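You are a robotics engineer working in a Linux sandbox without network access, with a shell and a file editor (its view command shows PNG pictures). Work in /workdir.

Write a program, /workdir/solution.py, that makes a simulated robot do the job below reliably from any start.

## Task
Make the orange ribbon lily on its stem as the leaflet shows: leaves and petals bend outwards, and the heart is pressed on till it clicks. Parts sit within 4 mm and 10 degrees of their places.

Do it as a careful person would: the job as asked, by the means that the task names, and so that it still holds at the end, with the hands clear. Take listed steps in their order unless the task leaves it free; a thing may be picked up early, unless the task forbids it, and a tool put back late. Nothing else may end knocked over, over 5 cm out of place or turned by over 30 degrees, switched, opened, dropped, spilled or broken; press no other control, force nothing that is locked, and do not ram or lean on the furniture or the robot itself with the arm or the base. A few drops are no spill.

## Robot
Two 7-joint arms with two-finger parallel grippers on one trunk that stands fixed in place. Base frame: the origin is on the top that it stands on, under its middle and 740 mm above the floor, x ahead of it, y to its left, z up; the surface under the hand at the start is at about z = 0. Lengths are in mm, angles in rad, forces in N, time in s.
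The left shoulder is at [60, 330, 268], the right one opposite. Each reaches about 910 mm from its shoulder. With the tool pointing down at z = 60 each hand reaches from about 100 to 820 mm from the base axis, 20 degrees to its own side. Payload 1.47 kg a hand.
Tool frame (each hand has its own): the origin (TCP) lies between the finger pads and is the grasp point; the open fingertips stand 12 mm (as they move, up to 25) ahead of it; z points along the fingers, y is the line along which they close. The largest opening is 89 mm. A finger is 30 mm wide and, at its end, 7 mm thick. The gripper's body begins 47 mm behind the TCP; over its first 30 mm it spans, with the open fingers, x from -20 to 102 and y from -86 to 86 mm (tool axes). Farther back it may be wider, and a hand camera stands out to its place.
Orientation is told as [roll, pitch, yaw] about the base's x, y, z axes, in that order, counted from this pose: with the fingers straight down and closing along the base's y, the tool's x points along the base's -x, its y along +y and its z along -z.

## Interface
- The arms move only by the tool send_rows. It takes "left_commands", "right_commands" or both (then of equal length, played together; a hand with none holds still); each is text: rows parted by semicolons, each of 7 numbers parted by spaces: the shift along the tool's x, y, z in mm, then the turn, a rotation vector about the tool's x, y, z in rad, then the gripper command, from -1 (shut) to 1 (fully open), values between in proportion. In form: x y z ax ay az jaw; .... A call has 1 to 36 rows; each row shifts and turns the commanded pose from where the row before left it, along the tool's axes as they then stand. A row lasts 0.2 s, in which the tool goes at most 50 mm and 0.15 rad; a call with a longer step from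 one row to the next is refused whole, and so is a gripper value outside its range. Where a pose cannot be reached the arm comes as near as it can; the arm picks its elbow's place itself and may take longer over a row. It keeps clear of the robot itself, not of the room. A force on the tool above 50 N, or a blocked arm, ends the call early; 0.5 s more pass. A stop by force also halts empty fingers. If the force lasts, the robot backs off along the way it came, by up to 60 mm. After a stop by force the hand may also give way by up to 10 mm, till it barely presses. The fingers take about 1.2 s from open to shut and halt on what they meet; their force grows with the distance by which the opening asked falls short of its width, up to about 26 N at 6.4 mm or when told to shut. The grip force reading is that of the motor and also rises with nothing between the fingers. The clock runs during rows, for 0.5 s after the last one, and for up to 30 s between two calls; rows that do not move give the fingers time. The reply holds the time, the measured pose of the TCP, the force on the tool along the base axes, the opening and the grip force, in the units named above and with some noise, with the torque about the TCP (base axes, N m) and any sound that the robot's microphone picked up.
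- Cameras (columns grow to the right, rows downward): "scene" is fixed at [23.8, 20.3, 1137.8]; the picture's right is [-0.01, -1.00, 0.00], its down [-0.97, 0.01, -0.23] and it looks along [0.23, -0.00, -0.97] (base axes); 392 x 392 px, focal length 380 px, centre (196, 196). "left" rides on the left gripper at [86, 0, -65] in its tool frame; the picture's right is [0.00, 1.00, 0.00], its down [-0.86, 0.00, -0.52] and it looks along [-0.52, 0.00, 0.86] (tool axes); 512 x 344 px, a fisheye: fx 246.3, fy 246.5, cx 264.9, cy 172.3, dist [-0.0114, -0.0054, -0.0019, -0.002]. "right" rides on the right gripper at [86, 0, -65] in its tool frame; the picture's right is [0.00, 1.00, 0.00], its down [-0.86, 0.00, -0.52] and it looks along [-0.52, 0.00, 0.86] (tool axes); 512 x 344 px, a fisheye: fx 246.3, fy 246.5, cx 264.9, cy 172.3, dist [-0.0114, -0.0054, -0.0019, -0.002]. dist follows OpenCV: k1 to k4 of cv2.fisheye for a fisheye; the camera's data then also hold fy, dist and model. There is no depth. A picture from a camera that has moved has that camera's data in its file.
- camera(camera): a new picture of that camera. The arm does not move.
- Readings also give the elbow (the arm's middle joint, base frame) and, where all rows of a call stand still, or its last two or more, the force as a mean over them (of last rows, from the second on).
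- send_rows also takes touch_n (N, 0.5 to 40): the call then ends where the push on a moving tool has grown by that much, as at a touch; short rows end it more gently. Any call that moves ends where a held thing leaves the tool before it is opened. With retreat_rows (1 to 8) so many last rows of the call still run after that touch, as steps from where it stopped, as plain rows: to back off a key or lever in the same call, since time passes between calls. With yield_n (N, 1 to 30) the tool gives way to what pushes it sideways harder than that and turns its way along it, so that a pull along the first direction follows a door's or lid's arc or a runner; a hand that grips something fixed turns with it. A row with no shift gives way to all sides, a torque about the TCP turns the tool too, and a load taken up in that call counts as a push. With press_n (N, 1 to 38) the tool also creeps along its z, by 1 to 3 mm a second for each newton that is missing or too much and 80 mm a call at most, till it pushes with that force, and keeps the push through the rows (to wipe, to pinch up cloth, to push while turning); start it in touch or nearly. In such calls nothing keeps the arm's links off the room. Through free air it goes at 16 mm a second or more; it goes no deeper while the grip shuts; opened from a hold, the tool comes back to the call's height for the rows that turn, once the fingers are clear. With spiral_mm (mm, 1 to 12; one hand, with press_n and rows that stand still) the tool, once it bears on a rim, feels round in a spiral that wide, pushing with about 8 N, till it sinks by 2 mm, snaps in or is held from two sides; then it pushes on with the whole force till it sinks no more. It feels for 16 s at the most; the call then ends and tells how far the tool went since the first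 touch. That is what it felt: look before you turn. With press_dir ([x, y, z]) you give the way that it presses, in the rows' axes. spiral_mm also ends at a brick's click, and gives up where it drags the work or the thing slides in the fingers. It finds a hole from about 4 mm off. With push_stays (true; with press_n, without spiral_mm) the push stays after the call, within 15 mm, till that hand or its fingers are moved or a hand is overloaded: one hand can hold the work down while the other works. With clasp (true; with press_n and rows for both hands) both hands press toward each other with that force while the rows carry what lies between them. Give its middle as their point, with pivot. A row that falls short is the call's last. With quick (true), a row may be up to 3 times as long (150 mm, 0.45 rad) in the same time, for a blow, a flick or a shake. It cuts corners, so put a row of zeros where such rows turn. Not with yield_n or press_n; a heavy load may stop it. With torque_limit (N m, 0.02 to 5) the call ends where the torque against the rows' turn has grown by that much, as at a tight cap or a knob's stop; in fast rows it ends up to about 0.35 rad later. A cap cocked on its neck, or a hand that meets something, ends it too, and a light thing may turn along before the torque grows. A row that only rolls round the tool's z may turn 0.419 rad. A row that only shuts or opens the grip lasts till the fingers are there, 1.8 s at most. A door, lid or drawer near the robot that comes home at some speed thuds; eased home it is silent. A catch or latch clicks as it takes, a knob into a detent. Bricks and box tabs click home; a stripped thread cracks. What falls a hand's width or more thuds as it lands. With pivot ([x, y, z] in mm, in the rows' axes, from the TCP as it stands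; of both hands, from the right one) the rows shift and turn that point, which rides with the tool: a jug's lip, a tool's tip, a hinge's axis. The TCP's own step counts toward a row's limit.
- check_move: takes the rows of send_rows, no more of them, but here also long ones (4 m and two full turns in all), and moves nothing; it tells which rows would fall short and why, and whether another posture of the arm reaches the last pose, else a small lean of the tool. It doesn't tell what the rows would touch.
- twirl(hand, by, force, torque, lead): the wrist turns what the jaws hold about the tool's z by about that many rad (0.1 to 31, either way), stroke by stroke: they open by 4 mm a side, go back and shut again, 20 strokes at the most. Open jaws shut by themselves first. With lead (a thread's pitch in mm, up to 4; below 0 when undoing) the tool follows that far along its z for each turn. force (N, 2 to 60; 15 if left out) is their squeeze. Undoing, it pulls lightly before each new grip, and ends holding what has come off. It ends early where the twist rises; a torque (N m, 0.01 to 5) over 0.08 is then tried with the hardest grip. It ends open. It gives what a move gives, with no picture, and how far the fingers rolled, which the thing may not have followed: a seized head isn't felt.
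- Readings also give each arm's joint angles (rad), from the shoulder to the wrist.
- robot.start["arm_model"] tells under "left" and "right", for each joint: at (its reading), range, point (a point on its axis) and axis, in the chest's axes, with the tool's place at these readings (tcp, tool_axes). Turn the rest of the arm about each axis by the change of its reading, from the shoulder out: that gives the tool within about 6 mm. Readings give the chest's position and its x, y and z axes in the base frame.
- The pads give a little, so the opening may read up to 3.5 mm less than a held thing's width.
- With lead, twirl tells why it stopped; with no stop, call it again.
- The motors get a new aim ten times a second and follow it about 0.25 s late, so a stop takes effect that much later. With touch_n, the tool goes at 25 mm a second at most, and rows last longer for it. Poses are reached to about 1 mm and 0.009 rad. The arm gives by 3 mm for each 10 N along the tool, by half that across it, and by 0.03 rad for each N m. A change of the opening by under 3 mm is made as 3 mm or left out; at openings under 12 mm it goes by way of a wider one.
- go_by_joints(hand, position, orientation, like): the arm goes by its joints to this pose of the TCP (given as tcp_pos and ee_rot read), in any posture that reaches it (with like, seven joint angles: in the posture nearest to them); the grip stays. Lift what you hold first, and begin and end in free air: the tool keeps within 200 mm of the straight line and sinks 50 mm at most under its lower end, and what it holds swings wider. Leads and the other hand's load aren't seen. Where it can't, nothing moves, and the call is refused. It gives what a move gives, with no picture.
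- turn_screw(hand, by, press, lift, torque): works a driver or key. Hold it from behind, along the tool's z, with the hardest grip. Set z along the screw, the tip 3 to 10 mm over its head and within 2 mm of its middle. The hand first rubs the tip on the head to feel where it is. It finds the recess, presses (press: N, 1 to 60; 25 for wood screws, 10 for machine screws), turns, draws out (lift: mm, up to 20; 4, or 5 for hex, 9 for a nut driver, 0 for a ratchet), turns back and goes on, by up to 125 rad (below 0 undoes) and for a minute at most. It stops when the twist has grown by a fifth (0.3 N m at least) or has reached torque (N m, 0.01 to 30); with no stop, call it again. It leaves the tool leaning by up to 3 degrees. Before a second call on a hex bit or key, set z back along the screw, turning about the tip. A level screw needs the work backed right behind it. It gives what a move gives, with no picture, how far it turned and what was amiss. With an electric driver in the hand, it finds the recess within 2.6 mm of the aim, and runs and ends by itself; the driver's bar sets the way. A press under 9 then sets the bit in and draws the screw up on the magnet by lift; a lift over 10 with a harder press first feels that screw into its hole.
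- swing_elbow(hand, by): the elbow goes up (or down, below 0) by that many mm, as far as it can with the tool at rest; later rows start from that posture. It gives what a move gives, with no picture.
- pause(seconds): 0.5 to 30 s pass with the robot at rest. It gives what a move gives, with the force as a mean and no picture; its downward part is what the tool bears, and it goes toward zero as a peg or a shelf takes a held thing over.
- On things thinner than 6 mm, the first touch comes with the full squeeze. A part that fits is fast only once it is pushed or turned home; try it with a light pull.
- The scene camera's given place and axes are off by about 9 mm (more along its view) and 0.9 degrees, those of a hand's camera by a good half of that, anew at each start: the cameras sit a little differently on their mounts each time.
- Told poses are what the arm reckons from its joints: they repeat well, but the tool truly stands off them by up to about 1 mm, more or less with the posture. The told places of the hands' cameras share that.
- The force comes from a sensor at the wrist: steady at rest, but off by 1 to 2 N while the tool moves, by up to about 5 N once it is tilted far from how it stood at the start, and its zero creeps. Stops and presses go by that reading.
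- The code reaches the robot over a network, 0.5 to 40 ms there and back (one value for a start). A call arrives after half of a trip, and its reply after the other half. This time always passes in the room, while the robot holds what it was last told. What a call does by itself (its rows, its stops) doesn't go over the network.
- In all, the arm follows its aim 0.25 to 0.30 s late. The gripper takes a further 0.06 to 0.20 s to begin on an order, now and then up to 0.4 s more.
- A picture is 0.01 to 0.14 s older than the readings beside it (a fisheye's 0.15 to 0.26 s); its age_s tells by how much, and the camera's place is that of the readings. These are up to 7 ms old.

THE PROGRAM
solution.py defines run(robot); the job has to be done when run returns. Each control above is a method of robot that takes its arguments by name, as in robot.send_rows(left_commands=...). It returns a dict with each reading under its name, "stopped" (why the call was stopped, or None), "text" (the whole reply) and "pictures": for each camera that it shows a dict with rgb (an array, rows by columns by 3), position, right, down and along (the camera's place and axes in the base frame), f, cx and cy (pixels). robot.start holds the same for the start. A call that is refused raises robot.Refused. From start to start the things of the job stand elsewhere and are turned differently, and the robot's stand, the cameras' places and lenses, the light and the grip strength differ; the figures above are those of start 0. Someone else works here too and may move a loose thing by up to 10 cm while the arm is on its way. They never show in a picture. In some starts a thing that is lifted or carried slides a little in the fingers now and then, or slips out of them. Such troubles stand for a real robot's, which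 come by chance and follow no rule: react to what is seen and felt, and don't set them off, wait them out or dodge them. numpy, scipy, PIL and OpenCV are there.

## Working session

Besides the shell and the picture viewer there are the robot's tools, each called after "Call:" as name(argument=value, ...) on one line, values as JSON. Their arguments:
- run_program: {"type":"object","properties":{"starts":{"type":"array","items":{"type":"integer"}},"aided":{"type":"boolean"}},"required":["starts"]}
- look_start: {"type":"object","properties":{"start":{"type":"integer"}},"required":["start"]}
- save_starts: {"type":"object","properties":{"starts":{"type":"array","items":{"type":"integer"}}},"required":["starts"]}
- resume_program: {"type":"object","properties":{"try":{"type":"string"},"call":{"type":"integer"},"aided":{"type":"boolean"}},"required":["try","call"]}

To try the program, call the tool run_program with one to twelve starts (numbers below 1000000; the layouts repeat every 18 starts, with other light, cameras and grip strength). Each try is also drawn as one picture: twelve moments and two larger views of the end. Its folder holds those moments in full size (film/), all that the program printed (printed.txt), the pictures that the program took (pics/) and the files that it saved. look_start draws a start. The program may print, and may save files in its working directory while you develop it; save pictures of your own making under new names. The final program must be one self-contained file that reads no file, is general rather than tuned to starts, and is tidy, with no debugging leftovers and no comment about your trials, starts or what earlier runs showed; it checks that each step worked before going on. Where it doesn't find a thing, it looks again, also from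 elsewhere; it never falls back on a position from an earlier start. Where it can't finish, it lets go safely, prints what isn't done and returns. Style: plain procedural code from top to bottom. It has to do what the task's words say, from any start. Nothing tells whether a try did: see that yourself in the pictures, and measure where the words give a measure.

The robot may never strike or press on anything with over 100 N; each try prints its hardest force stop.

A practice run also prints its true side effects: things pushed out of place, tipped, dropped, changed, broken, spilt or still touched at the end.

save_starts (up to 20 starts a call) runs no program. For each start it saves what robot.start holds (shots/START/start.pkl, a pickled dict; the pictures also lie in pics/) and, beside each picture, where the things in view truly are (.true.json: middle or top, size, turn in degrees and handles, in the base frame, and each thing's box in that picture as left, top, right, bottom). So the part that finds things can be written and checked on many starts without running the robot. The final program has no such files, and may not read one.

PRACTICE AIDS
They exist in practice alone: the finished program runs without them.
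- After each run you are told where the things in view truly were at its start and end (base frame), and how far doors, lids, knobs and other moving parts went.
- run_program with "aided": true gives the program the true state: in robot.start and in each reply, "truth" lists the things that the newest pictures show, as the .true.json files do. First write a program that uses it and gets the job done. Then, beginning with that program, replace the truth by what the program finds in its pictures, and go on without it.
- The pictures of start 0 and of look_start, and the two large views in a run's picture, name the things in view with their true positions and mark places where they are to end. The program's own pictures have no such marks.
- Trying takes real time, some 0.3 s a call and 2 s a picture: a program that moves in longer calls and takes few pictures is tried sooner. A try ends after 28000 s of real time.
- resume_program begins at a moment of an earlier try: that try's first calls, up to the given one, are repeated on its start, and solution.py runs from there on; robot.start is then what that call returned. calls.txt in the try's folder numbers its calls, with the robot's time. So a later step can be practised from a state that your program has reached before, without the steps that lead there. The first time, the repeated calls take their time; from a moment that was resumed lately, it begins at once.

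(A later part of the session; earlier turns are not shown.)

```bash
cd /workdir; cat src/j_plan.py src/f_room.py src/g_motion.py
```

```text
# ---------------------------------------------------------------- grasps, and the room that they need

GRASPS, PINCHES = {}, {}


@functools.lru_cache
def gripper_points(opening):
    """Points all over a gripper: close together on the fingers, wider apart farther back."""
    points = []
    for k, (low, high) in enumerate(gripper_boxes(opening)):
        counts = np.ceil((high - low) / (7 if k < 4 else 22)).astype(int) + 1
        grid = np.stack(np.meshgrid(*map(np.linspace, low, high, counts)), -1).reshape(-1, 3)
        points.append(grid[np.sum((grid == low) | (grid == high), 1) > (k < 12) - (k < 2)])
    return np.vstack(points)


def gripper_distance(points, opening):
    """How far the nearest of each row of points, given in the tool frame, is from the gripper."""
    x, y, z = np.moveaxis(points.astype(np.float32), -1, 0)
    nearest = np.full(x.shape[:-1], np.inf)
    for low, high in gripper_boxes(opening).astype(np.float32):
        beyond = [np.maximum(np.maximum(a - v, v - b), 0) for v, a, b in zip((x, y, z), low, high)]
        nearest = np.minimum(nearest, (beyond[0] ** 2 + beyond[1] ** 2 + beyond[2] ** 2).min(-1, initial=1e6))
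    return np.sqrt(nearest)


def points_of(things, centre):
    """Points on these things round a centre, thinned out with the distance from it."""
    points = np.vstack([np.zeros((0, 3))] + [apply(thing["T"], thing["shape"]["points"])
                                             for thing in things if "points" in thing["shape"]])
    distance = np.linalg.norm(points - centre, axis=1)
    points, size = points[distance < 300], np.select([distance < 45, distance < 80], [2, 4], 9)[distance < 300]
    return points[np.unique(np.column_stack([np.round(points / size[:, None]), size]), axis=0, return_index=True)[1]]


def clearance(tools, openings, things, least=0.5):
    """For many tool poses, the room between the gripper and the solids or things; it is exact only above least."""
    room = np.zeros(len(tools))
    if not len(tools):
        return room
    centre = tools[:, :3, 3].mean(0)
    span = np.linalg.norm(tools[:, :3, 3] - centre, axis=1).max()
    obstacles = points_of(things, centre)
    solids = [name for name in SOLIDS if name != "flower" and solid_distance(centre, [name]) < span + 320]
    for opening in np.unique(openings):
        chosen = np.flatnonzero(np.broadcast_to(openings, room.shape) == opening)
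        for rows in np.array_split(chosen, len(chosen) // 150 + 1):
            points = gripper_points(opening) @ tools[rows, :3, :3].transpose(0, 2, 1) + tools[rows, None, :3, 3]
            room[rows] = points[..., 2].min(1)
            points, rows = points[room[rows] > least], rows[room[rows] > least]
            room[rows] = solid_distance(points, solids).min(1)
            rows = rows[room[rows] > least]
            local = (obstacles - tools[rows, None, :3, 3]) @ tools[rows, :3, :3]
            room[rows] = np.minimum(room[rows], gripper_distance(local, opening))
    return room


def rated(kind, tips):
    """Make grasps of these poses of the fingertips in a part's frame: centred on what lies between the pads, and
    the cheaper the more of the part the pads touch."""
    x, y, z = np.moveaxis((SHAPES[kind]["points"] - tips[:, None, :3, 3]) @ tips[:, :3, :3], -1, 0)
    margin = np.minimum(15 - np.abs(x), np.minimum(-z, z + 38))
    low, high = np.where(margin > 0, y, 40).min(1), np.where(margin > 0, y, -40).max(1)
    touch = np.min([np.sum(ramp(margin, 0, 4) * np.exp(-np.abs(y - edge[:, None])), 1) for edge in (low, high)], 0)
    width = np.maximum(high - low, 0)
    opening = np.maximum(2 * np.round(width / 2) + 7, 13)
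    centre = np.column_stack([0 * width, (low + high) / 2, -fingertip(width)])
    local = np.stack([x, y, z], -1) - centre[:, None]
    free = touch > 0.25
    for size in np.unique(opening[free]):
        rows = free & (opening == size)
        free[rows] = gripper_distance(local[rows], size) > 2
    tools = lifted(tips, times(tips[:, :3, :3], centre))
    return [dict(tool=tools[k], width=width[k], opening=opening[k], cost=3 / touch[k] ** 0.8) for k in np.flatnonzero(free)]


def build_grasps():
    """The grasps with which parts can be put in: blades by their edges, rings by the rim, the heart by its bud.
    Where a blade is hemmed in, it can also be pinched by its faces."""
    for kind in PARTS:
        if kind in BLADES:
            points, turns = [blade_point(kind, along, 1.0) * (1, 0, 1) for along in (0.43, 0.56, 0.68)], (0, 180)
        else:
            points, turns = ([8.2 * Z], range(0, 360, 30)) if kind in RINGS else ([BALL_MIDDLE * Z], (0, 180))
        spots = ((0, 0, 8), (0, 0, 3), (7, 0, 6), (-7, 0, 6), (11, 0, 3), (-11, 0, 3))
        if kind not in GRASPS:
            GRASPS[kind] = rated(kind, np.array([
                pose(point) @ spin(Z, angle) @ spin(Y, lean) @ pose(spot)
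                for point, angle, lean, spot in itertools.product(points, turns, range(0, 360, 12), spots)]))
    for kind in BLADES:
        tips = []
        for along, across in itertools.product((0.2, 0.4, 0.6, 0.8), (-1.0, 1.0)):
            edge, rib, onward = blade_point(kind, np.array([along, along, along + 0.05]), np.array([across, 0, 0]))
            tips += [frame(edge, rib - edge, onward - rib) @ spin(Z, flip) @ spin(Y, lean) @ spin(X, tilt) @ pose(depth * Z)
                     for flip, lean, tilt, depth in itertools.product((0, 180), range(-90, 91, 30), (-15, 0, 15), (6, 10))]
        PINCHES[kind] = [dict(grasp, cost=grasp["cost"] + 5) for grasp in rated(kind, np.array(tips)) if grasp["width"] < 12]


def makeshift_grasps(part):
    """Grasps from above across a lying blade or heart: on its foot, to pass it on, or anywhere else, to move it."""
    kind, T = part["kind"], part["T"]
    if kind in RINGS or T[2, 2] > 0.97:
        return []
    spine = [(pose(height * Z), Z) for height in (-5, -1, 3, 6)]
    for along in (0.3, 0.6, 0.9) * (kind in BLADES):
        here, onward = blade_point(kind, np.array([along, along + 0.05]), 0.0)
        spine.append((pose(here), onward - here))
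    tips = []
    for place, way in spine:
        way = unit(T[:3, :3] @ way)
        for yaw, lean, tilt in itertools.product((0, 20, 160, 180, 200, 340), (-25, 0, 25), (-20, -10, 0, 10, 20)):
            tool = frame((T @ place)[:3, 3], -Z, way) @ spin(Z, yaw) @ spin(Y, lean) @ spin(X, tilt)
            reach = 12 * (place[2, 3] < 10) * (way @ tool[:3, 2])
            tips += [tool @ pose((reach + depth) * Z) for depth in (1, 2, 3, 4.5, 7)]
    return rated(kind, inverse(T) @ np.array(tips))


def column(grasps, name):
    return np.array([grasp[name] for grasp in grasps])


def cost_of(option):
    return option["cost"]


def lifted(poses, by):
    poses = poses.copy()
    poses[..., :3, 3] += by
    return poses


def way_out(tools, distance=45):
    return lifted(tools, -distance * tools[..., :3, 2])


def cramp(room):
    """The cost of having little room."""
    return np.where(room > 0.7, 4 / (np.maximum(room, 0) + 0.5), np.inf)


def lean_cost(tools):
    return 1.5 * (1 + tools[..., 2, 2]) + 4 * np.maximum(0, tools[..., 2, 0])


def pose_key(hand, T):
    return hand, np.round(T[:3] * (4, 4, 4, 1 / 15)).astype(int).tobytes()


def arm_cost(hand, *tools):
    """The cost of the best postures for these tool poses."""
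    total = 0
    for T in tools:
        key = pose_key(hand, T)
        if key not in STATE["arm costs"]:
            STATE["arm costs"][key] = min(good_postures(hand, T, alone=True)[1], default=np.inf)
        total += STATE["arm costs"][key]
        if total == np.inf:
            break
    return total


# ---------------------------------------------------------------- the places on the flower

def the(kind):
    return next(thing for thing in THINGS if thing["kind"] == kind)


def seats_for(kind):
    """The vacant places of a kind of part, as the leaflet shows them: on what each lies and where, how deep the part
    goes in, and from where it is best looked at before."""
    if "leaf" in kind:
        angle, hover = (0, (10, 0, 29)) if kind == "long leaf" else (90, (14, 0, 27))
        distance, _, top = SOCKETS[angle]
        base, place, angles, depth = "pot", (distance, 0, top - SLOT_DEPTH), (angle, angle + 180), SLOT_DEPTH
    elif kind == "large ring":
        base, place, angles, depth, hover = "pot", SHOULDER * Z, range(0, 360, 60), PIN_TOP - SHOULDER, (0, 0, 45)
    elif kind == "small ring":
        base, place, angles, depth, hover = "pot", (SHOULDER + RING_HEIGHT) * Z, range(45, 360, 90), PIN_TOP - SHOULDER - RING_HEIGHT, (0, 0, 32)
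    elif kind == "heart":
        base, place, angles, depth, hover = "small ring", (RING_HEIGHT + 2) * Z, range(0, 360, 15), 7.6, (0, 0, 32)
    else:
        base = "large ring" if kind == "wide petal" else "small ring"
        _, count, distance, _ = RINGS[base]
        place, angles, depth, hover = (distance, 0, RING_HEIGHT - SLOT_DEPTH), range(0, 360, 360 // count), SLOT_DEPTH, (4, 0, 24)
    feet = np.array([thing["T"][:3, 3] for thing in THINGS if thing["home"]])
    # The heart is let go short of its seat, where the fingers still have room between the petals.
    seats, short = [], 5 if kind == "heart" else 0
    for angle in angles:
        local = spin(Z, angle) @ pose(place)
        T = the(base)["T"] @ local
        if np.linalg.norm(feet - T[:3, 3], axis=1).min() > 5:
            seats.append(dict(base=the(base), local=local, T=T, depth=depth, hover=T[:3, :3] @ hover, short=short))
    return seats


def in_seat(part, seat):
    """Is a part, as last measured, in this seat?"""
    T = seat["base"]["T"] @ seat["local"]
    return gap(part["T"], T)[0] < 3 and differ(part["kind"], part["T"][:3, :3], T[:3, :3]) < 9


# ---------------------------------------------------------------- choosing how to take a part and where to put it

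def whims(part, count):
    """Random costs, so that a part is tried in another way after each failure."""
    return STATE["chance"].random(count) * 2 * min(part["failures"], 3)


def pickings(part, grasps, holder=None):
    """Those grasps for which there is room where the part is now, with the cost of that added, the cheapest first."""
    others = neighbours(middle_of(part), part) + ([gripper_of(holder)] if holder else [])
    tools, openings = part["T"] @ column(grasps, "tool"), column(grasps, "opening")
    cost = column(grasps, "cost") + whims(part, len(grasps))
    cost += np.where(tools[:, 2, 2] < (0.6 if holder else -0.2), lean_cost(tools), np.inf)
    for poses, share in ((tools, 1), (way_out(tools), 0.2), (lifted(tools, 30 * Z), 0.2))[:2 if holder else 3]:
        rows = np.flatnonzero(np.isfinite(cost))
        cost[rows] += share * cramp(clearance(poses[rows], openings[rows], others))
    return [dict(grasps[k], cost=cost[k]) for k in np.argsort(cost) if cost[k] < np.inf]


def parted(kind, width):
    """The opening that lets go of a part; the heart leaves the fingers little room between the petals."""
    return np.maximum(width + (3.3 if kind == "heart" else 4.5), 12.5)


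def placings(part, grasps):
    """The ways to bring a part to a seat with these grasps and let go there, with that cost added, the cheapest first."""
    seats, options = seats_for(part["kind"]), []
    for seat in seats * bool(grasps):
        others = neighbours(seat["T"][:3, 3], part)
        tools = lifted(seat["T"] @ column(grasps, "tool"), seat["short"] * Z)
        openings = 2 * np.round(parted(part["kind"], column(grasps, "width")) / 2 - 0.2)
        cost = column(grasps, "cost") + whims(part, 1) + np.where(tools[:, 2, 2] < 0.1, lean_cost(tools), np.inf)
        cost[np.argsort(cost)[2400 // max(len(seats), 4):]] = np.inf
        for poses, share in ((tools, 2), (lifted(tools, seat["depth"] * Z), 1), (way_out(tools), 0.2),
                             (lifted(tools, seat["hover"]), 0.5), (lifted(tools, seat["hover"] + 50 * Z), 0.2)):
            rows = np.flatnonzero(np.isfinite(cost))
            cost[rows] += share * cramp(clearance(poses[rows], openings[rows], others) - 0.7)
        options += [dict(grasps[k], cost=cost[k], seat=seat) for k in np.flatnonzero(np.isfinite(cost))]
    return sorted(options, key=cost_of)


def handiest(options, hands, part=None):
    """The cheapest option once the arm's postures count too: at the option's seat, and at the part if it is given."""
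    best = None
    for option in options[:400]:
        if best and option["cost"] + 1 > best["cost"]:
            break
        tools = [part["T"] @ option["tool"], way_out(part["T"] @ option["tool"])] if part else []
        if "seat" in option:
            tool = option["seat"]["T"] @ option["tool"]
            tools += [tool, shifted(tool, option["seat"]["hover"] + 60 * Z)]
        for hand in hands:
            cost = option["cost"] + arm_cost(hand, *tools) / 2
            if cost < (best["cost"] if best else np.inf):
                best = dict(option, cost=cost, hand=hand)
    return best


def room_between(first, seconds):
    """The room between a gripper at one grasp of a part, and the other gripper at each of these grasps."""
    points = apply(first["tool"], gripper_points(first["opening"]))
    tools, openings = column(seconds, "tool"), column(seconds, "opening")
    local = (points - tools[:, None, :3, 3]) @ tools[:, :3, :3]
    room = np.zeros(len(seconds))
    for opening in np.unique(openings):
        room[openings == opening] = gripper_distance(local[openings == opening], opening)
    return room


def plan_pick(part, hands):
    """How to take a loose part: so that it can go straight to its seat, be passed to the other hand, or at least be
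    laid down where there is more room."""
    proper = pickings(part, GRASPS[part["kind"]])
    direct = handiest(placings(part, proper), hands, part)
    if direct and direct["cost"] < 12:
        return direct
    makeshift = makeshift_grasps(part) + PINCHES.get(part["kind"], [])
    firsts = sorted(proper[:60] + (pickings(part, makeshift)[:200] if makeshift else []), key=cost_of)
    seconds = list({id(option["tool"]): option for option in placings(part, GRASPS[part["kind"]])[::-1]}.values())
    seconds = sorted(seconds, key=cost_of)[:120]
    options = []
    for first in firsts * bool(seconds):
        if not options or first["cost"] + seconds[0]["cost"] < min(column(options, "cost")) + 3:
            onward = column(seconds, "cost") + 2 * cramp(room_between(first, seconds) - 0.7)
            options.append(dict(first, cost=first["cost"] + 3 + min(onward.min(), 25)))
    indirect = handiest(sorted(options, key=cost_of), hands, part)
    return min(filter(None, (direct, indirect)), key=cost_of, default=None)


def grasp_now(hand):
    width = float(reading(hand, "opening"))
    return dict(tool=inverse(STATE[hand]["load"][1]), width=width, opening=max(2 * round(width / 2) + 7, 13), cost=0.0)


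def plan_meeting(hand):
    """A pose in free air in which the other hand can take the held part over, or else at least look at it."""
    part, grip = STATE[hand]["load"]
    grasps = GRASPS[part["kind"]]
    costs = 2 * cramp(room_between(grasp_now(hand), grasps) - 0.7)
    free = [dict(grasp, cost=grasp["cost"] + cost) for grasp, cost in zip(grasps, costs) if cost < np.inf]
    second = handiest(placings(part, free), [other(hand)])
    relative = {hand: pose(), other(hand): grip @ second["tool"]} if second else {hand: pose()}
    spots = np.array(list(itertools.product((200, 280, 360, 440), range(-240, 241, 60), (150, 220, 300, 380))))
    spots = spots[solid_distance(spots) > 125]
    turns = np.array([pose(R=R) for R in Rotation.random(1500, random_state=0).as_matrix()])
    cost = sum(lean_cost(turns @ T) + 2 * side(which) * (turns @ T)[:, 1, 2] * (1 + ((turns @ T)[:, 1, 2] * side(which) > 0))
               + 3 * np.maximum(0, (turns @ T)[:, 2, 2] + 0.3) + np.maximum(0, -(turns @ T)[:, 0, 2]) for which, T in relative.items())
    cost = cost[:, None] + spots[:, 2] / 150 + np.abs(spots[:, 1]) / 150 + whims(part, len(spots))
    options = []
    for k, j in zip(*np.unravel_index(np.argsort(cost, None)[:400], cost.shape)):
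        tools = {which: pose(spots[j]) @ turns[k] @ T for which, T in relative.items()}
        if len(options) > 2 and cost[k, j] + 2 > min(option[0] for option in options):
            break
        total = cost[k, j] + sum(arm_cost(which, T, way_out(T)) / 2 for which, T in tools.items())
        if total < np.inf and clearance(np.array([*tools.values()]), 89, neighbours(spots[j], part), 30).min() > 30:
            options.append((total, tools[hand]))
    return [T for _, T in sorted(options, key=lambda option: option[0])]


# ---------------------------------------------------------------- room to move

SOLIDS = {}
FIXED = ("stand", "pole", "camera", "left flange", "left foot", "right flange", "right foot")


def box_distance(points, low, high):
    """Distance from a box, negative inside it."""
    beyond = np.maximum(np.subtract(low, points), np.subtract(points, high))
    return np.linalg.norm(np.maximum(beyond, 0), axis=-1) + np.minimum(beyond.max(-1), 0)


def solid_distance(points, names=None):
    """Distance from the nearest solid. Solids are boxes, or upright cylinders round a box where they have a radius."""
    nearest = np.full(points.shape[:-1], np.inf)
    for name in SOLIDS if names is None else names:
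        T, low, high, radius = SOLIDS[name]
        local = apply(inverse(T), points)
        if radius:
            flat = box_distance(local[..., :2], low[:2], high[:2])
            local, low, high = np.stack([flat, local[..., 2]], -1), (-1000, low[2]), (radius, high[2])
        nearest = np.minimum(nearest, box_distance(local, low, high))
    return nearest


def set_up_room(start):
    """What is there before anything has been seen: the top, the robot's mounts, and a layer not yet looked into."""
    SOLIDS.clear()
    SOLIDS["table"] = pose(), (-2000, -2000, -100), (2000, 2000, 0), 0
    SOLIDS["stand"] = pose(), (-100, 0, 0), (0, 0, 110), 60
    SOLIDS["pole"] = pose(), (-150, -35, 0), (15, 35, 1200), 0
    SOLIDS["camera"] = pose(start["pictures"]["scene"]["position"]), (-90, -90, -40), (90, 90, 100), 0
    for hand in HANDS:
        foot = pose(ARMS[hand]["point"][1] * (1, 1, 0))
        SOLIDS[f"{hand} flange"] = foot, (0, 0, 0), (0, 0, 14), 65
        SOLIDS[f"{hand} foot"] = foot, (0, 0, 0), (0, 0, 150), 48
    SOLIDS["unknown"] = pose(), (170, -2000, 0), (2000, 2000, 200), 0


def ball_gaps(centres, radii, others, other_radii):
    """For each posture, the least gap between two sets of balls."""
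    squares = (np.sum(centres ** 2, -1)[..., None] + np.sum(others ** 2, -1)[:, None]
               - 2 * centres @ others.transpose(0, 2, 1))
    return (np.sqrt(np.maximum(squares, 0)) - radii[:, None] - other_radii).min((1, 2))


def arm_room(hand, joints, last=None, alone=False, obstacles=None):
    """For many postures, the room of the arm's balls up to a last one: to the solids, the other arm (taken as parked
    if this one is to work alone) and a tree of obstacle points, and to the arm itself."""
    centres, radii = arm_balls(hand, joints)
    others, other_radii = arm_balls(other(hand), (STATE[other(hand)]["resting"] if alone else joints_now(other(hand)))[None])
    moving = slice(TRUNK - 2, last)
    names = [name for name in SOLIDS if hand not in name and (name != "flower" or obstacles is None)]
    distance = solid_distance(centres[:, moving], names)
    if obstacles is not None:
        distance = np.minimum(distance, obstacles.query(centres[:, moving], distance_upper_bound=130)[0])
    mutual = ball_gaps(centres[:, moving], radii[moving], others, other_radii + 12)
    own = ball_gaps(centres[:, WRIST:], radii[WRIST:], centres[:, :TRUNK], radii[:TRUNK])
    return np.minimum((distance - radii[moving]).min(1), mutual), own


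def joint_slack(hand, joints):
    limits = ARMS[hand]["range"]
    return np.minimum(joints - limits[:, 0], limits[:, 1] - joints).min(1)


def resting_pose(hand):
    return pose((360, 600 * side(hand), 380), turn(Z * 0.7 * side(hand)) @ DOWN)


def resting_posture(hand):
    """The posture of a parked arm, with its elbow high and out of the other arm's way."""
    joints = postures(hand, resting_pose(hand))
    elbows = arm_balls(hand, joints)[0][:, ELBOW - 1]
    return joints[np.argmax(elbows @ (0, 0.3 * side(hand), 1) + 300 * np.minimum(joint_slack(hand, joints), 0.4))]


def good_postures(hand, T, alone=False):
    """The postures for a tool pose that keep the arm clear, with their costs, the best first."""
    joints = postures(hand, T)
    if not len(joints):
        return joints, np.zeros(0)
    slack, (room, own) = joint_slack(hand, joints), arm_room(hand, joints, GRIPPER, alone)
    centres = arm_balls(hand, joints)[0]
    across = np.maximum(0, 80 - side(hand) * centres[:, TRUNK:GRIPPER, 1]).mean(1)
    cost = (2 - centres[:, ELBOW - 1, 2] / 300 + across / 40 + 10 * np.maximum(0, 0.35 - slack)
            + np.maximum(0, 50 - own) / 15 + np.maximum(0, 40 - room) / 10 + 0.2 * np.abs(joints[:, 2])
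            + 0.5 * np.maximum(0, abs(joints[:, 4]) - 1.5) + 0.3 * np.maximum(0, np.abs(joints[:, 0]) - 1.8)
            + 4 * np.maximum(0, 0.75 - joints[:, 3]) + 5 * np.maximum(0, -0.85 - joints[:, 1]))
    order = [k for k in np.argsort(cost) if room[k] > 8 and own[k] > 15 and slack[k] > 0.08]
    return joints[order], cost[order]


# ---------------------------------------------------------------- moving the arms

STATE = {}
FULL_OPENING = 89.0


def other(hand):
    return HANDS[1 - HANDS.index(hand)]


def side(hand):
    return 1 - 2 * HANDS.index(hand)


def reading(hand, name):
    return np.array(STATE["reply"][f"{hand}_{name}"], float)


def joints_now(hand):
    return reading(hand, "joint angles")


def tcp_now(hand):
    return pose(reading(hand, "tcp_pos"), Rotation.from_euler("xyz", reading(hand, "ee_rot")).as_matrix() @ DOWN)


def tool_of(hand, tcp):
    """The frame between the finger pads, which lies a little off the told TCP."""
    return shifted(tcp @ pose(STATE[hand]["offset"]), STATE[hand]["shift"])


def tcp_of(hand, tool):
    return shifted(tool @ pose(-STATE[hand]["offset"]), -STATE[hand]["shift"])


def tool_now(hand):
    return tool_of(hand, tcp_now(hand))


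def aim(hand):
    return tool_of(hand, STATE[hand]["aim"])


def mount(hand):
    """The camera in the frame between the finger pads."""
    return pose(-STATE[hand]["offset"]) @ STATE[hand]["told mount"] @ STATE[hand]["error"]


def rows_through(hand, poses, step, angle=0.14):
    rows, here = [], STATE[hand]["aim"]
    for T in poses:
        T = tcp_of(hand, T)
        way, rotation = T[:3, 3] - here[:3, 3], turn_vector(here[:3, :3].T @ T[:3, :3])
        count = int(max(1, np.ceil(np.linalg.norm(way) / step), np.ceil(np.linalg.norm(rotation) / angle)))
        for k in range(count):
            rows.append(np.r_[way @ here[:3, :3] @ turn(rotation * k / count), rotation] / count)
        here = T
    return rows, here


def commands(hand, rows):
    jaw = 2 * STATE[hand]["opening"] / FULL_OPENING - 1
    return {f"{hand}_commands": "; ".join(" ".join(f"{value:.6f}" for value in (*row, jaw)) for row in rows)}


def reachable(hand, *poses):
    rows, _ = rows_through(hand, poses, 150, 0.5)
    return "every row" in STATE["robot"].check_move(**commands(hand, rows))["text"]


def move(hand, *poses, step=40, still=2, **options):
    """Go through the poses on straight lines and come to rest; tell whether the last one was reached."""
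    rows, end = rows_through(hand, poses, step)
    calls = [rows[first:first + 28] for first in range(0, len(rows) or 1, 28)]
    calls[-1] += [np.zeros(6)] * still
    for call in calls:
        STATE["reply"] = STATE["robot"].send_rows(**commands(hand, call), **options)
        if STATE["reply"]["stopped"]:
            break
    distance, angle = gap(tcp_now(hand), end)
    arrived = not STATE["reply"]["stopped"] and distance < 9 and angle < 4
    STATE[hand]["aim"] = end if arrived else tcp_now(hand)
    carry(hand)
    return arrived


def carry(hand):
    """Keep the known pose of a held part with the hand; one that has slipped out is somewhere underneath."""
    if STATE[hand]["load"]:
        part, grip = STATE[hand]["load"]
        part["T"] = tool_now(hand) @ grip
        if reading(hand, "opening") < 0.5:
            if DEBUG: note('   SLIPPED OUT', part['kind'], middle_of(part))
            STATE[hand]["load"] = None
            part["T"] = shifted(part["T"], (15 - middle_of(part)[2]) * Z)


def set_opening(hand, opening):
    STATE[hand]["opening"] = float(np.clip(opening, 0, FULL_OPENING))
    move(hand, still=4)


def swing(hand, T, joints):
    """Go to a pose by the joints, in a given posture."""
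    tcp = tcp_of(hand, T)
    if DEBUG: before = joints_now(hand)
    try:
        STATE["reply"] = STATE["robot"].go_by_joints(
            hand=hand, position=tcp[:3, 3].tolist(), like=joints.tolist(),
            orientation=Rotation.from_matrix(tcp[:3, :3] @ DOWN).as_euler("xyz").tolist())
    except STATE["robot"].Refused:
        if DEBUG: SWINGS.append((hand, joints_now(hand), joints, None, joints_now(other(hand))))
        return False
    if DEBUG: SWINGS.append((hand, before, joints, joints_now(hand), joints_now(other(hand))))
    arrived = gap(tcp_now(hand), tcp)[0] < 5
    STATE[hand]["aim"] = tcp if arrived else tcp_now(hand)
    carry(hand)
    return arrived


def begin(robot):
    STATE.update(robot=robot, reply=robot.start, chance=np.random.default_rng(0), stale=False, clicked=False, checked=False)
    STATE["arm costs"] = {}
    read_arms(robot.start)
    set_up_room(robot.start)
    for hand in HANDS:
        STATE[hand] = dict(aim=tcp_now(hand), opening=FULL_OPENING, offset=np.zeros(3), shift=np.zeros(3), error=pose(),
                           load=None)
        STATE[hand]["told mount"] = inverse(tcp_now(hand)) @ told_camera(robot.start["pictures"][hand])
        STATE[hand]["resting"] = resting_posture(hand)
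```

```bash
cd /workdir; cat src/i_find.py src/l_survey.py
```

```text
# ---------------------------------------------------------------- finding things

THINGS = []
FREE = (20, 20, 20, 10, 10, 10)
FLAT = (0.03, 0.03, 10, 10, 10, 2)


def agreement(views, masks, points, within=520):
    """For each point, the share of the views that show it in which it lies on their mask."""
    hits, shown = np.zeros(points.shape[:-1]), np.zeros(points.shape[:-1])
    for view, mask in zip(views, masks):
        index = pixel_index(view, points)
        clear = view["open"][index] & (np.linalg.norm(points - view["camera"][:3, 3], axis=-1) < within)
        hits += clear * mask[index]
        shown += clear
    return hits / np.maximum(shown, 2)


def level_grid(height, step):
    return np.dstack(np.broadcast_arrays(np.arange(-40, 900, step)[:, None], np.arange(-900, 900, step), float(height)))


def best_views(views, point, count):
    """The nearest views that show the point freely."""
    around = point + 12 * np.vstack([np.eye(3), -np.eye(3)])
    showing = [view for view in views if view["open"][pixel_index(view, around)].all()]
    return sorted(showing, key=lambda view: np.linalg.norm(view["camera"][:3, 3] - point))[:count]


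def channels(view):
    return cv2.GaussianBlur(view["rgb"], (0, 0), 1).transpose(2, 0, 1)


def best_fit(candidates, views, reaches, give, standing=()):
    """Fit each candidate, and return the one whose edges are found best."""
    for thing in candidates:
        seen = fit([thing], [dict(view) for view in views], reaches, [give], standing)
        thing["support"], thing["merit"] = support(seen), 1.5 * seen[..., 0].sum() - 0.5 * seen[..., 1].sum()
    return max(candidates, key=lambda thing: thing["merit"])


def find_pot(views):
    """The pot, found by its soil and its rim, and turned so that its sockets and the parts on it lie on their paints."""
    grid = level_grid(42, 4)
    soil = agreement(views, [(g > r - 4) & (b < 0.8 * g) & (g < 150) for r, g, b in map(channels, views)], grid)
    clay = agreement(views, [view["paint"][..., CLAY] > 0.5 for view in views], grid)
    radius = 4 * np.hypot(*np.mgrid[-16:17, -16:17])
    disc, rim = radius < 54, abs(radius - 59.5) < 2.5
    filled = cv2.filter2D(soil, -1, disc / disc.sum()) + cv2.filter2D(clay - soil, -1, rim / rim.sum())
    centre = grid.reshape(-1, 3)[filled.argmax()]
    views = best_views(views, centre + 20 * Z, 6)
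    if len(views) < 2:
        return None
    pot = best_fit([thing_at("pot", pose(centre * (1, 1, 0)))], views, (8, 5, 3), (0.03, 0.03, 0.03, 10, 10, 2))
    sockets = np.array([(x, y, 0) for x in (-2.5, 0, 2.5) for y in (-5, 0, 5)])
    groups = [(np.vstack([sockets + p for p in ((20, 0, 52), (-20, 0, 52), (0, 8, 84), (0, -8, 84))]), GREEN)]
    seated = [dict(thing, T=inverse(the("pot")["T"]) @ thing["T"]) for thing in THINGS if thing["home"] and thing["kind"] != "pot"]
    groups += [(sample_points(thing), thing["shape"]["colour"]) for thing in seated]
    turned = np.array([pot["T"] @ spin(Z, yaw) for yaw in range(360)])
    yaw = sum(agreement(views, [view["paint"][..., paint] for view in views], np.array([apply(T, points) for T in turned])).mean(1)
              for points, paint in groups).argmax()
    seated = [dict(thing, T=turned[yaw] @ thing["T"]) for thing in seated]
    pot = best_fit([thing_at("pot", turned[yaw] @ spin(Z, more)) for more in (-8, 0, 8)], views, (3, 2, 2, 1.5), FLAT, seated)
    return pot if pot["support"] > 0.4 else None


def find_racks(views):
    step = 3
    grid = level_grid(RACK_HEIGHT, step)
    masks = [(np.abs(r - b) < 0.17 * g) & (g > 70) & (g < 190) for r, g, b in map(channels, views)]
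    wood = agreement(views, [wooden(view) for view in views], grid)
    grey = agreement(views, masks, grid) - 2 * wood
    offsets = np.dstack(np.meshgrid(*[np.arange(-195, 196, step)] * 2, 0, indexing="ij")).reshape(131, 131, 3)
    scores, yaws = [], np.arange(-45, 45, 3)
    for yaw in yaws:
        beyond = (np.abs(apply(spin(Z, -yaw), offsets)[..., :2]) - RACK_HALF).max(2)
        top, border = beyond < 0, (beyond > 8) & (beyond < 25)
        scores.append(cv2.filter2D(grey, -1, top / top.sum()) + cv2.filter2D(wood, -1, border / border.sum()))
    scores, racks = np.array(scores), []
    while len(racks) < 2 and scores.max() > 1.1:
        k, row, column = np.unravel_index(scores.argmax(), scores.shape)
        centre = grid[row, column] * (1, 1, 0)
        scores[:, np.linalg.norm(grid - centre, axis=2) < 220] = 0
        near = best_views(views, centre, 7)
        T = best_fit([thing_at("wide rack", pose(centre) @ spin(Z, yaws[k]))], near, (8, 5, 3, 2), FLAT)["T"]
        candidates = [thing_at(kind, T @ spin(Z, yaw)) for kind in RACK_SLOTS for yaw in (0, 180)]
        racks.append(best_fit(candidates, near, (2, 1.5), FLAT))
    return racks


def wooden(view):
    r, g, b = channels(view)
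    return (r > 120) & (b < 0.8 * r) & (b > 0.45 * r) & (g > 0.76 * r) & (g < 0.94 * r)


def find_furniture(views, spots):
    """Mark as solids the leaflet, which is the plane with the most spots on it, and the wall right behind it."""
    grid = level_grid(0, 10)
    wood = agreement(views, [wooden(view) for view in views], grid, 700) > 0.5
    back = grid[wood.sum(1) > 15][-1, 0, 0] + 5
    spots = spots[box_distance(spots, (300, -500, 25), (back, 500, 330)) < 0]
    trios = spots[np.random.default_rng(0).integers(len(spots), size=(200, 3))]
    normals = unit(np.cross(trios[:, 1] - trios[:, 0], trios[:, 2] - trios[:, 0]))
    on = (np.abs(np.sum((spots - trios[:, :1]) * normals[:, None], 2)) < 3) & normals.any(1)[:, None]
    printed = spots[on[on.sum(1).argmax()]]
    normal = np.linalg.svd(printed - printed.mean(0), full_matrices=False)[2][2]
    board = frame(printed.mean(0), normal * np.sign(normal[2]), Z)
    printed = apply(inverse(board), printed)
    across = np.arange(-400, 401, 2)
    foot = apply(board, across[:, None] * Y + X * (12 - board[2, 3]) / board[2, 0])
    runs = ndimage.label(agreement(views, [~wooden(view) for view in views], foot, 700) > 0.8)[0]
    width = np.r_[across[(runs == runs[len(runs) // 2]) & (runs > 0)], np.percentile(printed[:, 1], (1, 99))]
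    top = np.percentile(printed[:, 0], 99) + 35
    SOLIDS["leaflet"] = board, (-300, width.min() - 3, -250), (top, width.max() + 3, 3), 0
    SOLIDS["wall"] = pose(), (min(back, apply(board, top * X)[0] + 40), -2000, -100), (2000, 2000, 2000), 0


def find_clutter(spots):
    """Mark as solids the heaps of spots above the top that belong to nothing known."""
    spots = spots[(spots[:, 2] > 18) & (spots[:, 2] < 300) & (spots[:, 0] > -40)]
    spots = spots[solid_distance(spots, [*FIXED, "wall", "leaflet"]) > 30]
    spots = spots[cKDTree([middle_of(thing)[:2] for thing in THINGS]).query(spots[:, :2])[0] > 100]
    spots = spots[cKDTree(spots).query_ball_point(spots, 40, return_length=True) > 3]
    while len(spots):
        heap = np.linalg.norm((spots - spots[0])[:, :2], axis=1) < 120
        SOLIDS[f"clutter {len(spots)}"] = pose(), spots[heap].min(0) * (1, 1, 0) - 55, spots[heap].max(0) + (55, 55, 35), 0
        spots = spots[~heap]


def telling_pixels(view, things):
    """The pixels that neither the gripper nor one of these known things accounts for."""
    triangles = [apply(thing["T"], thing["shape"]["V"])[thing["shape"]["F"]] for thing in things]
    for k, thing in enumerate(things):
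        if thing["kind"] in RACK_SLOTS:
            normal = thing["shape"]["normal"] @ thing["T"][:3, :3].T
            facing = np.sum(normal * (view["camera"][:3, 3] - triangles[k][:, 0]), 1) > 0
            triangles[k] = split(triangles[k][facing & (np.abs(normal[:, 2]) < 0.5)], 5)
    return view["open"] & ~silhouette(view, np.concatenate([np.zeros((0, 3, 3)), *triangles]), 1)


def split(triangles, rounds):
    """Cut long triangles in two again and again, so that they follow the fisheye's bent lines."""
    for _ in range(rounds):
        longest = np.linalg.norm(triangles - np.roll(triangles, -1, 1), axis=2).argmax(1)
        a, b, c = (triangles[np.arange(len(triangles)), (longest + k) % 3] for k in range(3))
        triangles = np.concatenate([np.stack([a, (a + b) / 2, c], 1), np.stack([(a + b) / 2, b, c], 1)])
    return triangles


def painted_cells(views, masks, low, high, size=3):
    """The middles of the cells of space within a box that lie on the masks of at least two views."""
    cells = [np.zeros(0, int)]
    for view, mask in zip(views, masks):
        ways = rays(view, np.argwhere(mask)[:, ::-1]).astype(np.float32)
        eye = view["camera"][:3, 3]
        depths = np.arange(max(60, box_distance(eye, low, high)), 520, size, dtype=np.float32)
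        points = (eye + ways * depths[:, None, None]).reshape(-1, 3)
        inside = np.round(points[np.all((points > low) & (points < high), 1)] / size).astype(int) + 500
        cells.append(np.unique(np.ravel_multi_index(inside.T, (1000,) * 3)))
    cells, counts = np.unique(np.concatenate(cells), return_counts=True)
    return (np.column_stack(np.unravel_index(cells[counts > 1], (1000,) * 3)) - 500.0) * size


def coverage(shape, views, maps, centres, turns):
    """For many poses of a mesh, the area in pixels that has its paint in the pictures, less the area that hasn't."""
    spots = shape["patches"]
    points = centres[:, None] + (spots["points"] - spots["points"].mean(0)) @ turns.transpose(0, 2, 1)
    normals = spots["normal"] @ turns.transpose(0, 2, 1)
    total = 0
    for view, image in zip(views, maps):
        sight = centres.mean(0) - view["camera"][:3, 3]
        area = (np.abs(normals @ unit(sight)) + 0.2 * np.linalg.norm(spots["normal"], axis=1)) * (view["focal"][0] / np.linalg.norm(sight)) ** 2
        total = total + np.sum(area * image[(*pixel_index(view, points), spots["paint"])], 1)
    return total


def guesses(kind, views, centre, maps, count):
    """Distinct poses of a part near a point that cover its paint in the pictures well, with their coverage."""
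    shape, generator = SHAPES[kind], np.random.default_rng(0)
    turns = Rotation.random(1500 if kind in BLADES else 300, random_state=0).as_matrix()
    score = coverage(shape, views, maps[0], np.tile(centre, (len(turns), 1)), turns)
    chosen = []
    for k in np.argsort(-score)[:200]:
        if len(chosen) < 14 and all(differ(kind, turns[k], turns[j]) > 30 for j in chosen):
            chosen.append(k)
    turns, centres, rows = turns[chosen], np.tile(centre, (len(chosen), 1)), np.arange(len(chosen))
    for level, spread in ((0, 5), (0, 4), (0, 3), (1, 2), (1, 1.5), (1, 1), (1, 0.7)):
        nudges = generator.normal(0, spread, (len(chosen), 30, 6)) * (np.arange(30) > 0)[:, None]
        centres = centres[:, None] + nudges[..., :3]
        turns = turn(0.035 * nudges[..., 3:].reshape(-1, 3)).reshape(-1, 30, 3, 3) @ turns[:, None]
        score = coverage(shape, views, maps[level], centres.reshape(-1, 3), turns.reshape(-1, 3, 3)).reshape(-1, 30)
        best = score.argmax(1)
        centres, turns, score = centres[rows, best], turns[rows, best], score[rows, best]
    chosen = []
    for k in np.argsort(-score):
        if len(chosen) < count and all(differ(kind, turns[k], turns[j]) > 25 for j in chosen):
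            chosen.append(k)
    pivot = shape["patches"]["points"].mean(0)
    return [(score[k], thing_at(kind, pose(centres[k], turns[k]) @ pose(-pivot))) for k in chosen]


def differ(kind, A, B):
    """The angle in degrees between two turns of a part; for round parts only their axes count."""
    cosine = (np.trace(A.T @ B) - 1) / 2 if kind in BLADES else A[:, 2] @ B[:, 2]
    return np.degrees(np.arccos(np.clip(cosine, -1, 1)))


def mark_solids():
    """Enter the racks and the room of the flower among the solids."""
    for thing in THINGS:
        if thing["kind"] in RACK_SLOTS:
            half = np.array([*RACK_HALF, RACK_HEIGHT])
            SOLIDS[thing["kind"]] = shifted(thing["T"], -thing["T"][2, 3] * Z), -half, half, 0
        if thing["kind"] == "pot":
            SOLIDS["flower"] = thing["T"], (0, 0, 0), (0, 0, 200), 70


def whole_flower():
    """The pot and the parts on it as one thing."""
    pot = the("pot")["T"]
    pieces = [placed(inverse(pot) @ thing["T"], [thing["shape"][name] for name in ("V", "F", "paint")])
              for thing in THINGS if thing["home"]]
    return dict(kind="flower", shape=mesh(pieces), T=pot)


def neighbours(point, *but, things=THINGS):
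    return [thing for thing in things if np.linalg.norm(middle_of(thing) - point) < 260
            and not any(thing is skipped for skipped in but)]


def best_ring(ring, views, standing):
    """A ring looks much the same both ways up and at any turn, so try them all."""
    kind, flip = ring["kind"], pose(RING_HEIGHT * Z) @ spin(X, 180)
    level = pose(middle_of(ring) - RING_HEIGHT / 2 * Z)
    rings = [thing_at(kind, T @ way) for T in (ring["T"], level) for way in (pose(), flip)]
    best_fit(rings, views, (4, 3, 2), FREE, standing)
    rings = [thing_at(kind, ring["T"] @ spin(Z, 90 / RINGS[kind][1] * k)) for ring in rings for k in range(4)]
    return best_fit(rings, views[:4], (2.5, 2, 1.5), FREE, standing)


def identify(views, centre, kinds, standing):
    """The part of one of these kinds that best explains what the pictures show near a point."""
    maps = [[], []]
    for view in views:
        image = (2 * view["paint"][..., :3] ** (1, 1, 2) - 1) * telling_pixels(view, standing)[..., None]
        scale = view["focal"][0] / np.linalg.norm(centre - view["camera"][:3, 3])
        for level, blur in zip(maps, (2.5, 0.8)):
            level.append(cv2.GaussianBlur(image + 0.4 * (blur > 1), (0, 0), blur * scale))
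    ranked = sorted((guess for kind in kinds for guess in guesses(kind, views, centre, maps, 4)), key=lambda g: -g[0])
    candidates = [thing for score, thing in ranked[:6] if score > min(0.6 * ranked[0][0], ranked[0][0] - 150)]
    best = best_fit(candidates, views, (5, 3, 2, 2), FREE, standing)
    if best["kind"] in RINGS:
        best = best_ring(best, views, standing)
    return best_fit([best], views, (2, 1.5), FREE, standing)


def find_parts(views, wanted, known, low, high):
    """Those parts on the list that the views show within a box, besides the known things. The likeliest doubtful ones
    make up for those that are not shown clearly."""
    found, doubtful, wanted = [], [], list(wanted)
    telling = [telling_pixels(view, known) for view in views]
    for paint in (RED, GREEN):
        if not any(SHAPES[kind]["colour"] == paint for kind in wanted):
            continue
        painted = [cv2.dilate(view["paint"][..., paint], np.ones((2, 2))) > 0.45 for view in views]
        sure = [(view["paint"][..., paint] > 0.55) & tells for view, tells in zip(views, telling)]
        points = painted_cells(views, sure, low, high)
        points = points[agreement(views, painted, points) > 0.6]
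        points = points[solid_distance(points, [name for name in SOLIDS if name not in ("table", "unknown", "flower", *RACK_SLOTS)]) > np.clip(points[:, 2] / 2, 3, 20)]
        for _ in range(len(wanted) + 12):
            kinds = [kind for kind in dict.fromkeys(wanted) if SHAPES[kind]["colour"] == paint]
            fresh = agreement(views, [mask & tells for mask, tells in zip(painted, telling)], points)
            score = fresh - 1.5 * (1 - agreement(views, painted, points))
            points, score = points[score > 0.1], score[score > 0.1]
            if not kinds or len(points) < 6:
                break
            links = cKDTree(points).sparse_distance_matrix(cKDTree(points), 6.5, output_type="coo_matrix")
            peak = np.bincount(links.row, score[links.col] ** 3).argmax()
            groups = connected_components(links, directed=False)[1]
            heap = (groups == groups[peak]) & (np.linalg.norm(points - points[peak], axis=1) < 50)
            centre = np.average(points[heap], 0, score[heap] ** 4)
            near = best_views(views, centre, 8)
            part = len(near) > 1 and identify(near, centre, kinds, neighbours(centre, things=known + found))
            if DEBUG: note('   heap', paint, heap.sum(), score[peak].round(2), centre, part and (part['kind'], round(part['support'], 2), round(part['merit']), middle_of(part)))
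            if part and part["support"] > 0.6:
                found.append(part)
                wanted.remove(part["kind"])
                telling = [tells & telling_pixels(view, [part]) for view, tells in zip(views, telling)]
                heap &= np.linalg.norm(points - points[peak], axis=1) < 5
            elif part and part["support"] > 0.42 and part["merit"] > 70:
                doubtful.append(part)
            points = points[~heap]
    for part in sorted(doubtful, key=lambda thing: -thing["merit"]):
        if part["kind"] in wanted and all(np.linalg.norm(middle_of(part) - middle_of(thing)) > 25 for thing in known + found):
            found.append(part)
            wanted.remove(part["kind"])
    return found


def in_slot(part):
    """Does the part stand in a rack?"""
    return part["T"][2, 2] > 0.97 and part["T"][2, 3] < 8 and solid_distance(part["T"][:3, 3], racks_known()) < -1


def racks_known():
    return [name for name in SOLIDS if name in RACK_SLOTS]


def grounded(part):
    """A part's pose set down on what it rests on, and by how much it was seen too high."""
    T = part["T"]
    if part["kind"] == "heart":
        T = frame(T[:3, 3], T[:3, 2], Z if T[2, 2] < 0.9 else X)
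    points = apply(T, part["shape"]["V"])
    over_rack = solid_distance(points * (1, 1, 0), racks_known()) < -2
    above = T[2, 3] - 4 if in_slot(part) else np.min(points[:, 2] - RACK_HEIGHT * over_rack) - 0.3 * (part["kind"] in BLADES)
    above = above if abs(above) < 3 else 0.0
    return shifted(T, -above * Z), above


# ---------------------------------------------------------------- looking the table over

# Where each hand looks from: x, y towards its own side, its turn, and how steeply the camera looks down.
LOOKOUTS = ((420, 70, 0, 55), (400, 60, 170, 70), (250, 120, -10, 85), (330, 250, -90, 60), (430, 220, 45, 60),
            (400, 330, 0, 75), (400, 360, 175, 75), (330, 430, 90, 70), (370, 600, 0, 80), (330, 600, -90, 65),
            (290, 620, 170, 75), (180, 640, 90, 80))


def survey(height, stray):
    """Pictures of the whole top from both hands; with stray, from other spots than before."""
    views = []
    for hand in HANDS:
        park(other(hand))
        for x, y, yaw, steepness in LOOKOUTS + stray * STATE["chance"].uniform(-1, 1, (len(LOOKOUTS), 4)) * (60, 50, 30, 8):
            R = turn(Z * np.radians(yaw * side(hand))) @ turn(Y * np.radians(steepness - 59)) @ DOWN
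            if go(hand, pose((x, y * side(hand), height), R)):
                views.append(look(hand))
    return views


def get_bearings():
    """Calibrate the cameras and find the pot, the racks, the furniture and the parts; tell whether the pot was found."""
    views = survey(290, 0)
    spots = calibrate(views)
    for hand in HANDS:
        find_fingers(hand, [view for view in views if view["hand"] == hand])
    for last_look in (False, False, True):
        pot, racks = find_pot(views), find_racks(views)
        if last_look or pot and len(racks) == len(RACK_SLOTS):
            break
        views = survey(320, 1)
    if not pot:
        return False
    THINGS.extend([pot, *racks])
    level = np.mean([thing["T"][2, 3] for thing in THINGS]) * Z
    for hand in HANDS:
        STATE[hand]["shift"] = STATE[hand]["shift"] - level
    for thing in THINGS:
        thing["T"] = shifted(thing["T"], -level)
    for view in views:
        settle(view)
    find_furniture(views, spots - level)
    mark_solids()
    for part in find_parts(views, PARTS, THINGS, (0, -850, 0), (800, 850, 70)):
        THINGS.append(dict(part, T=grounded(part)[0]))
    find_clutter(spots - level)
    del SOLIDS["unknown"]
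    return True
```

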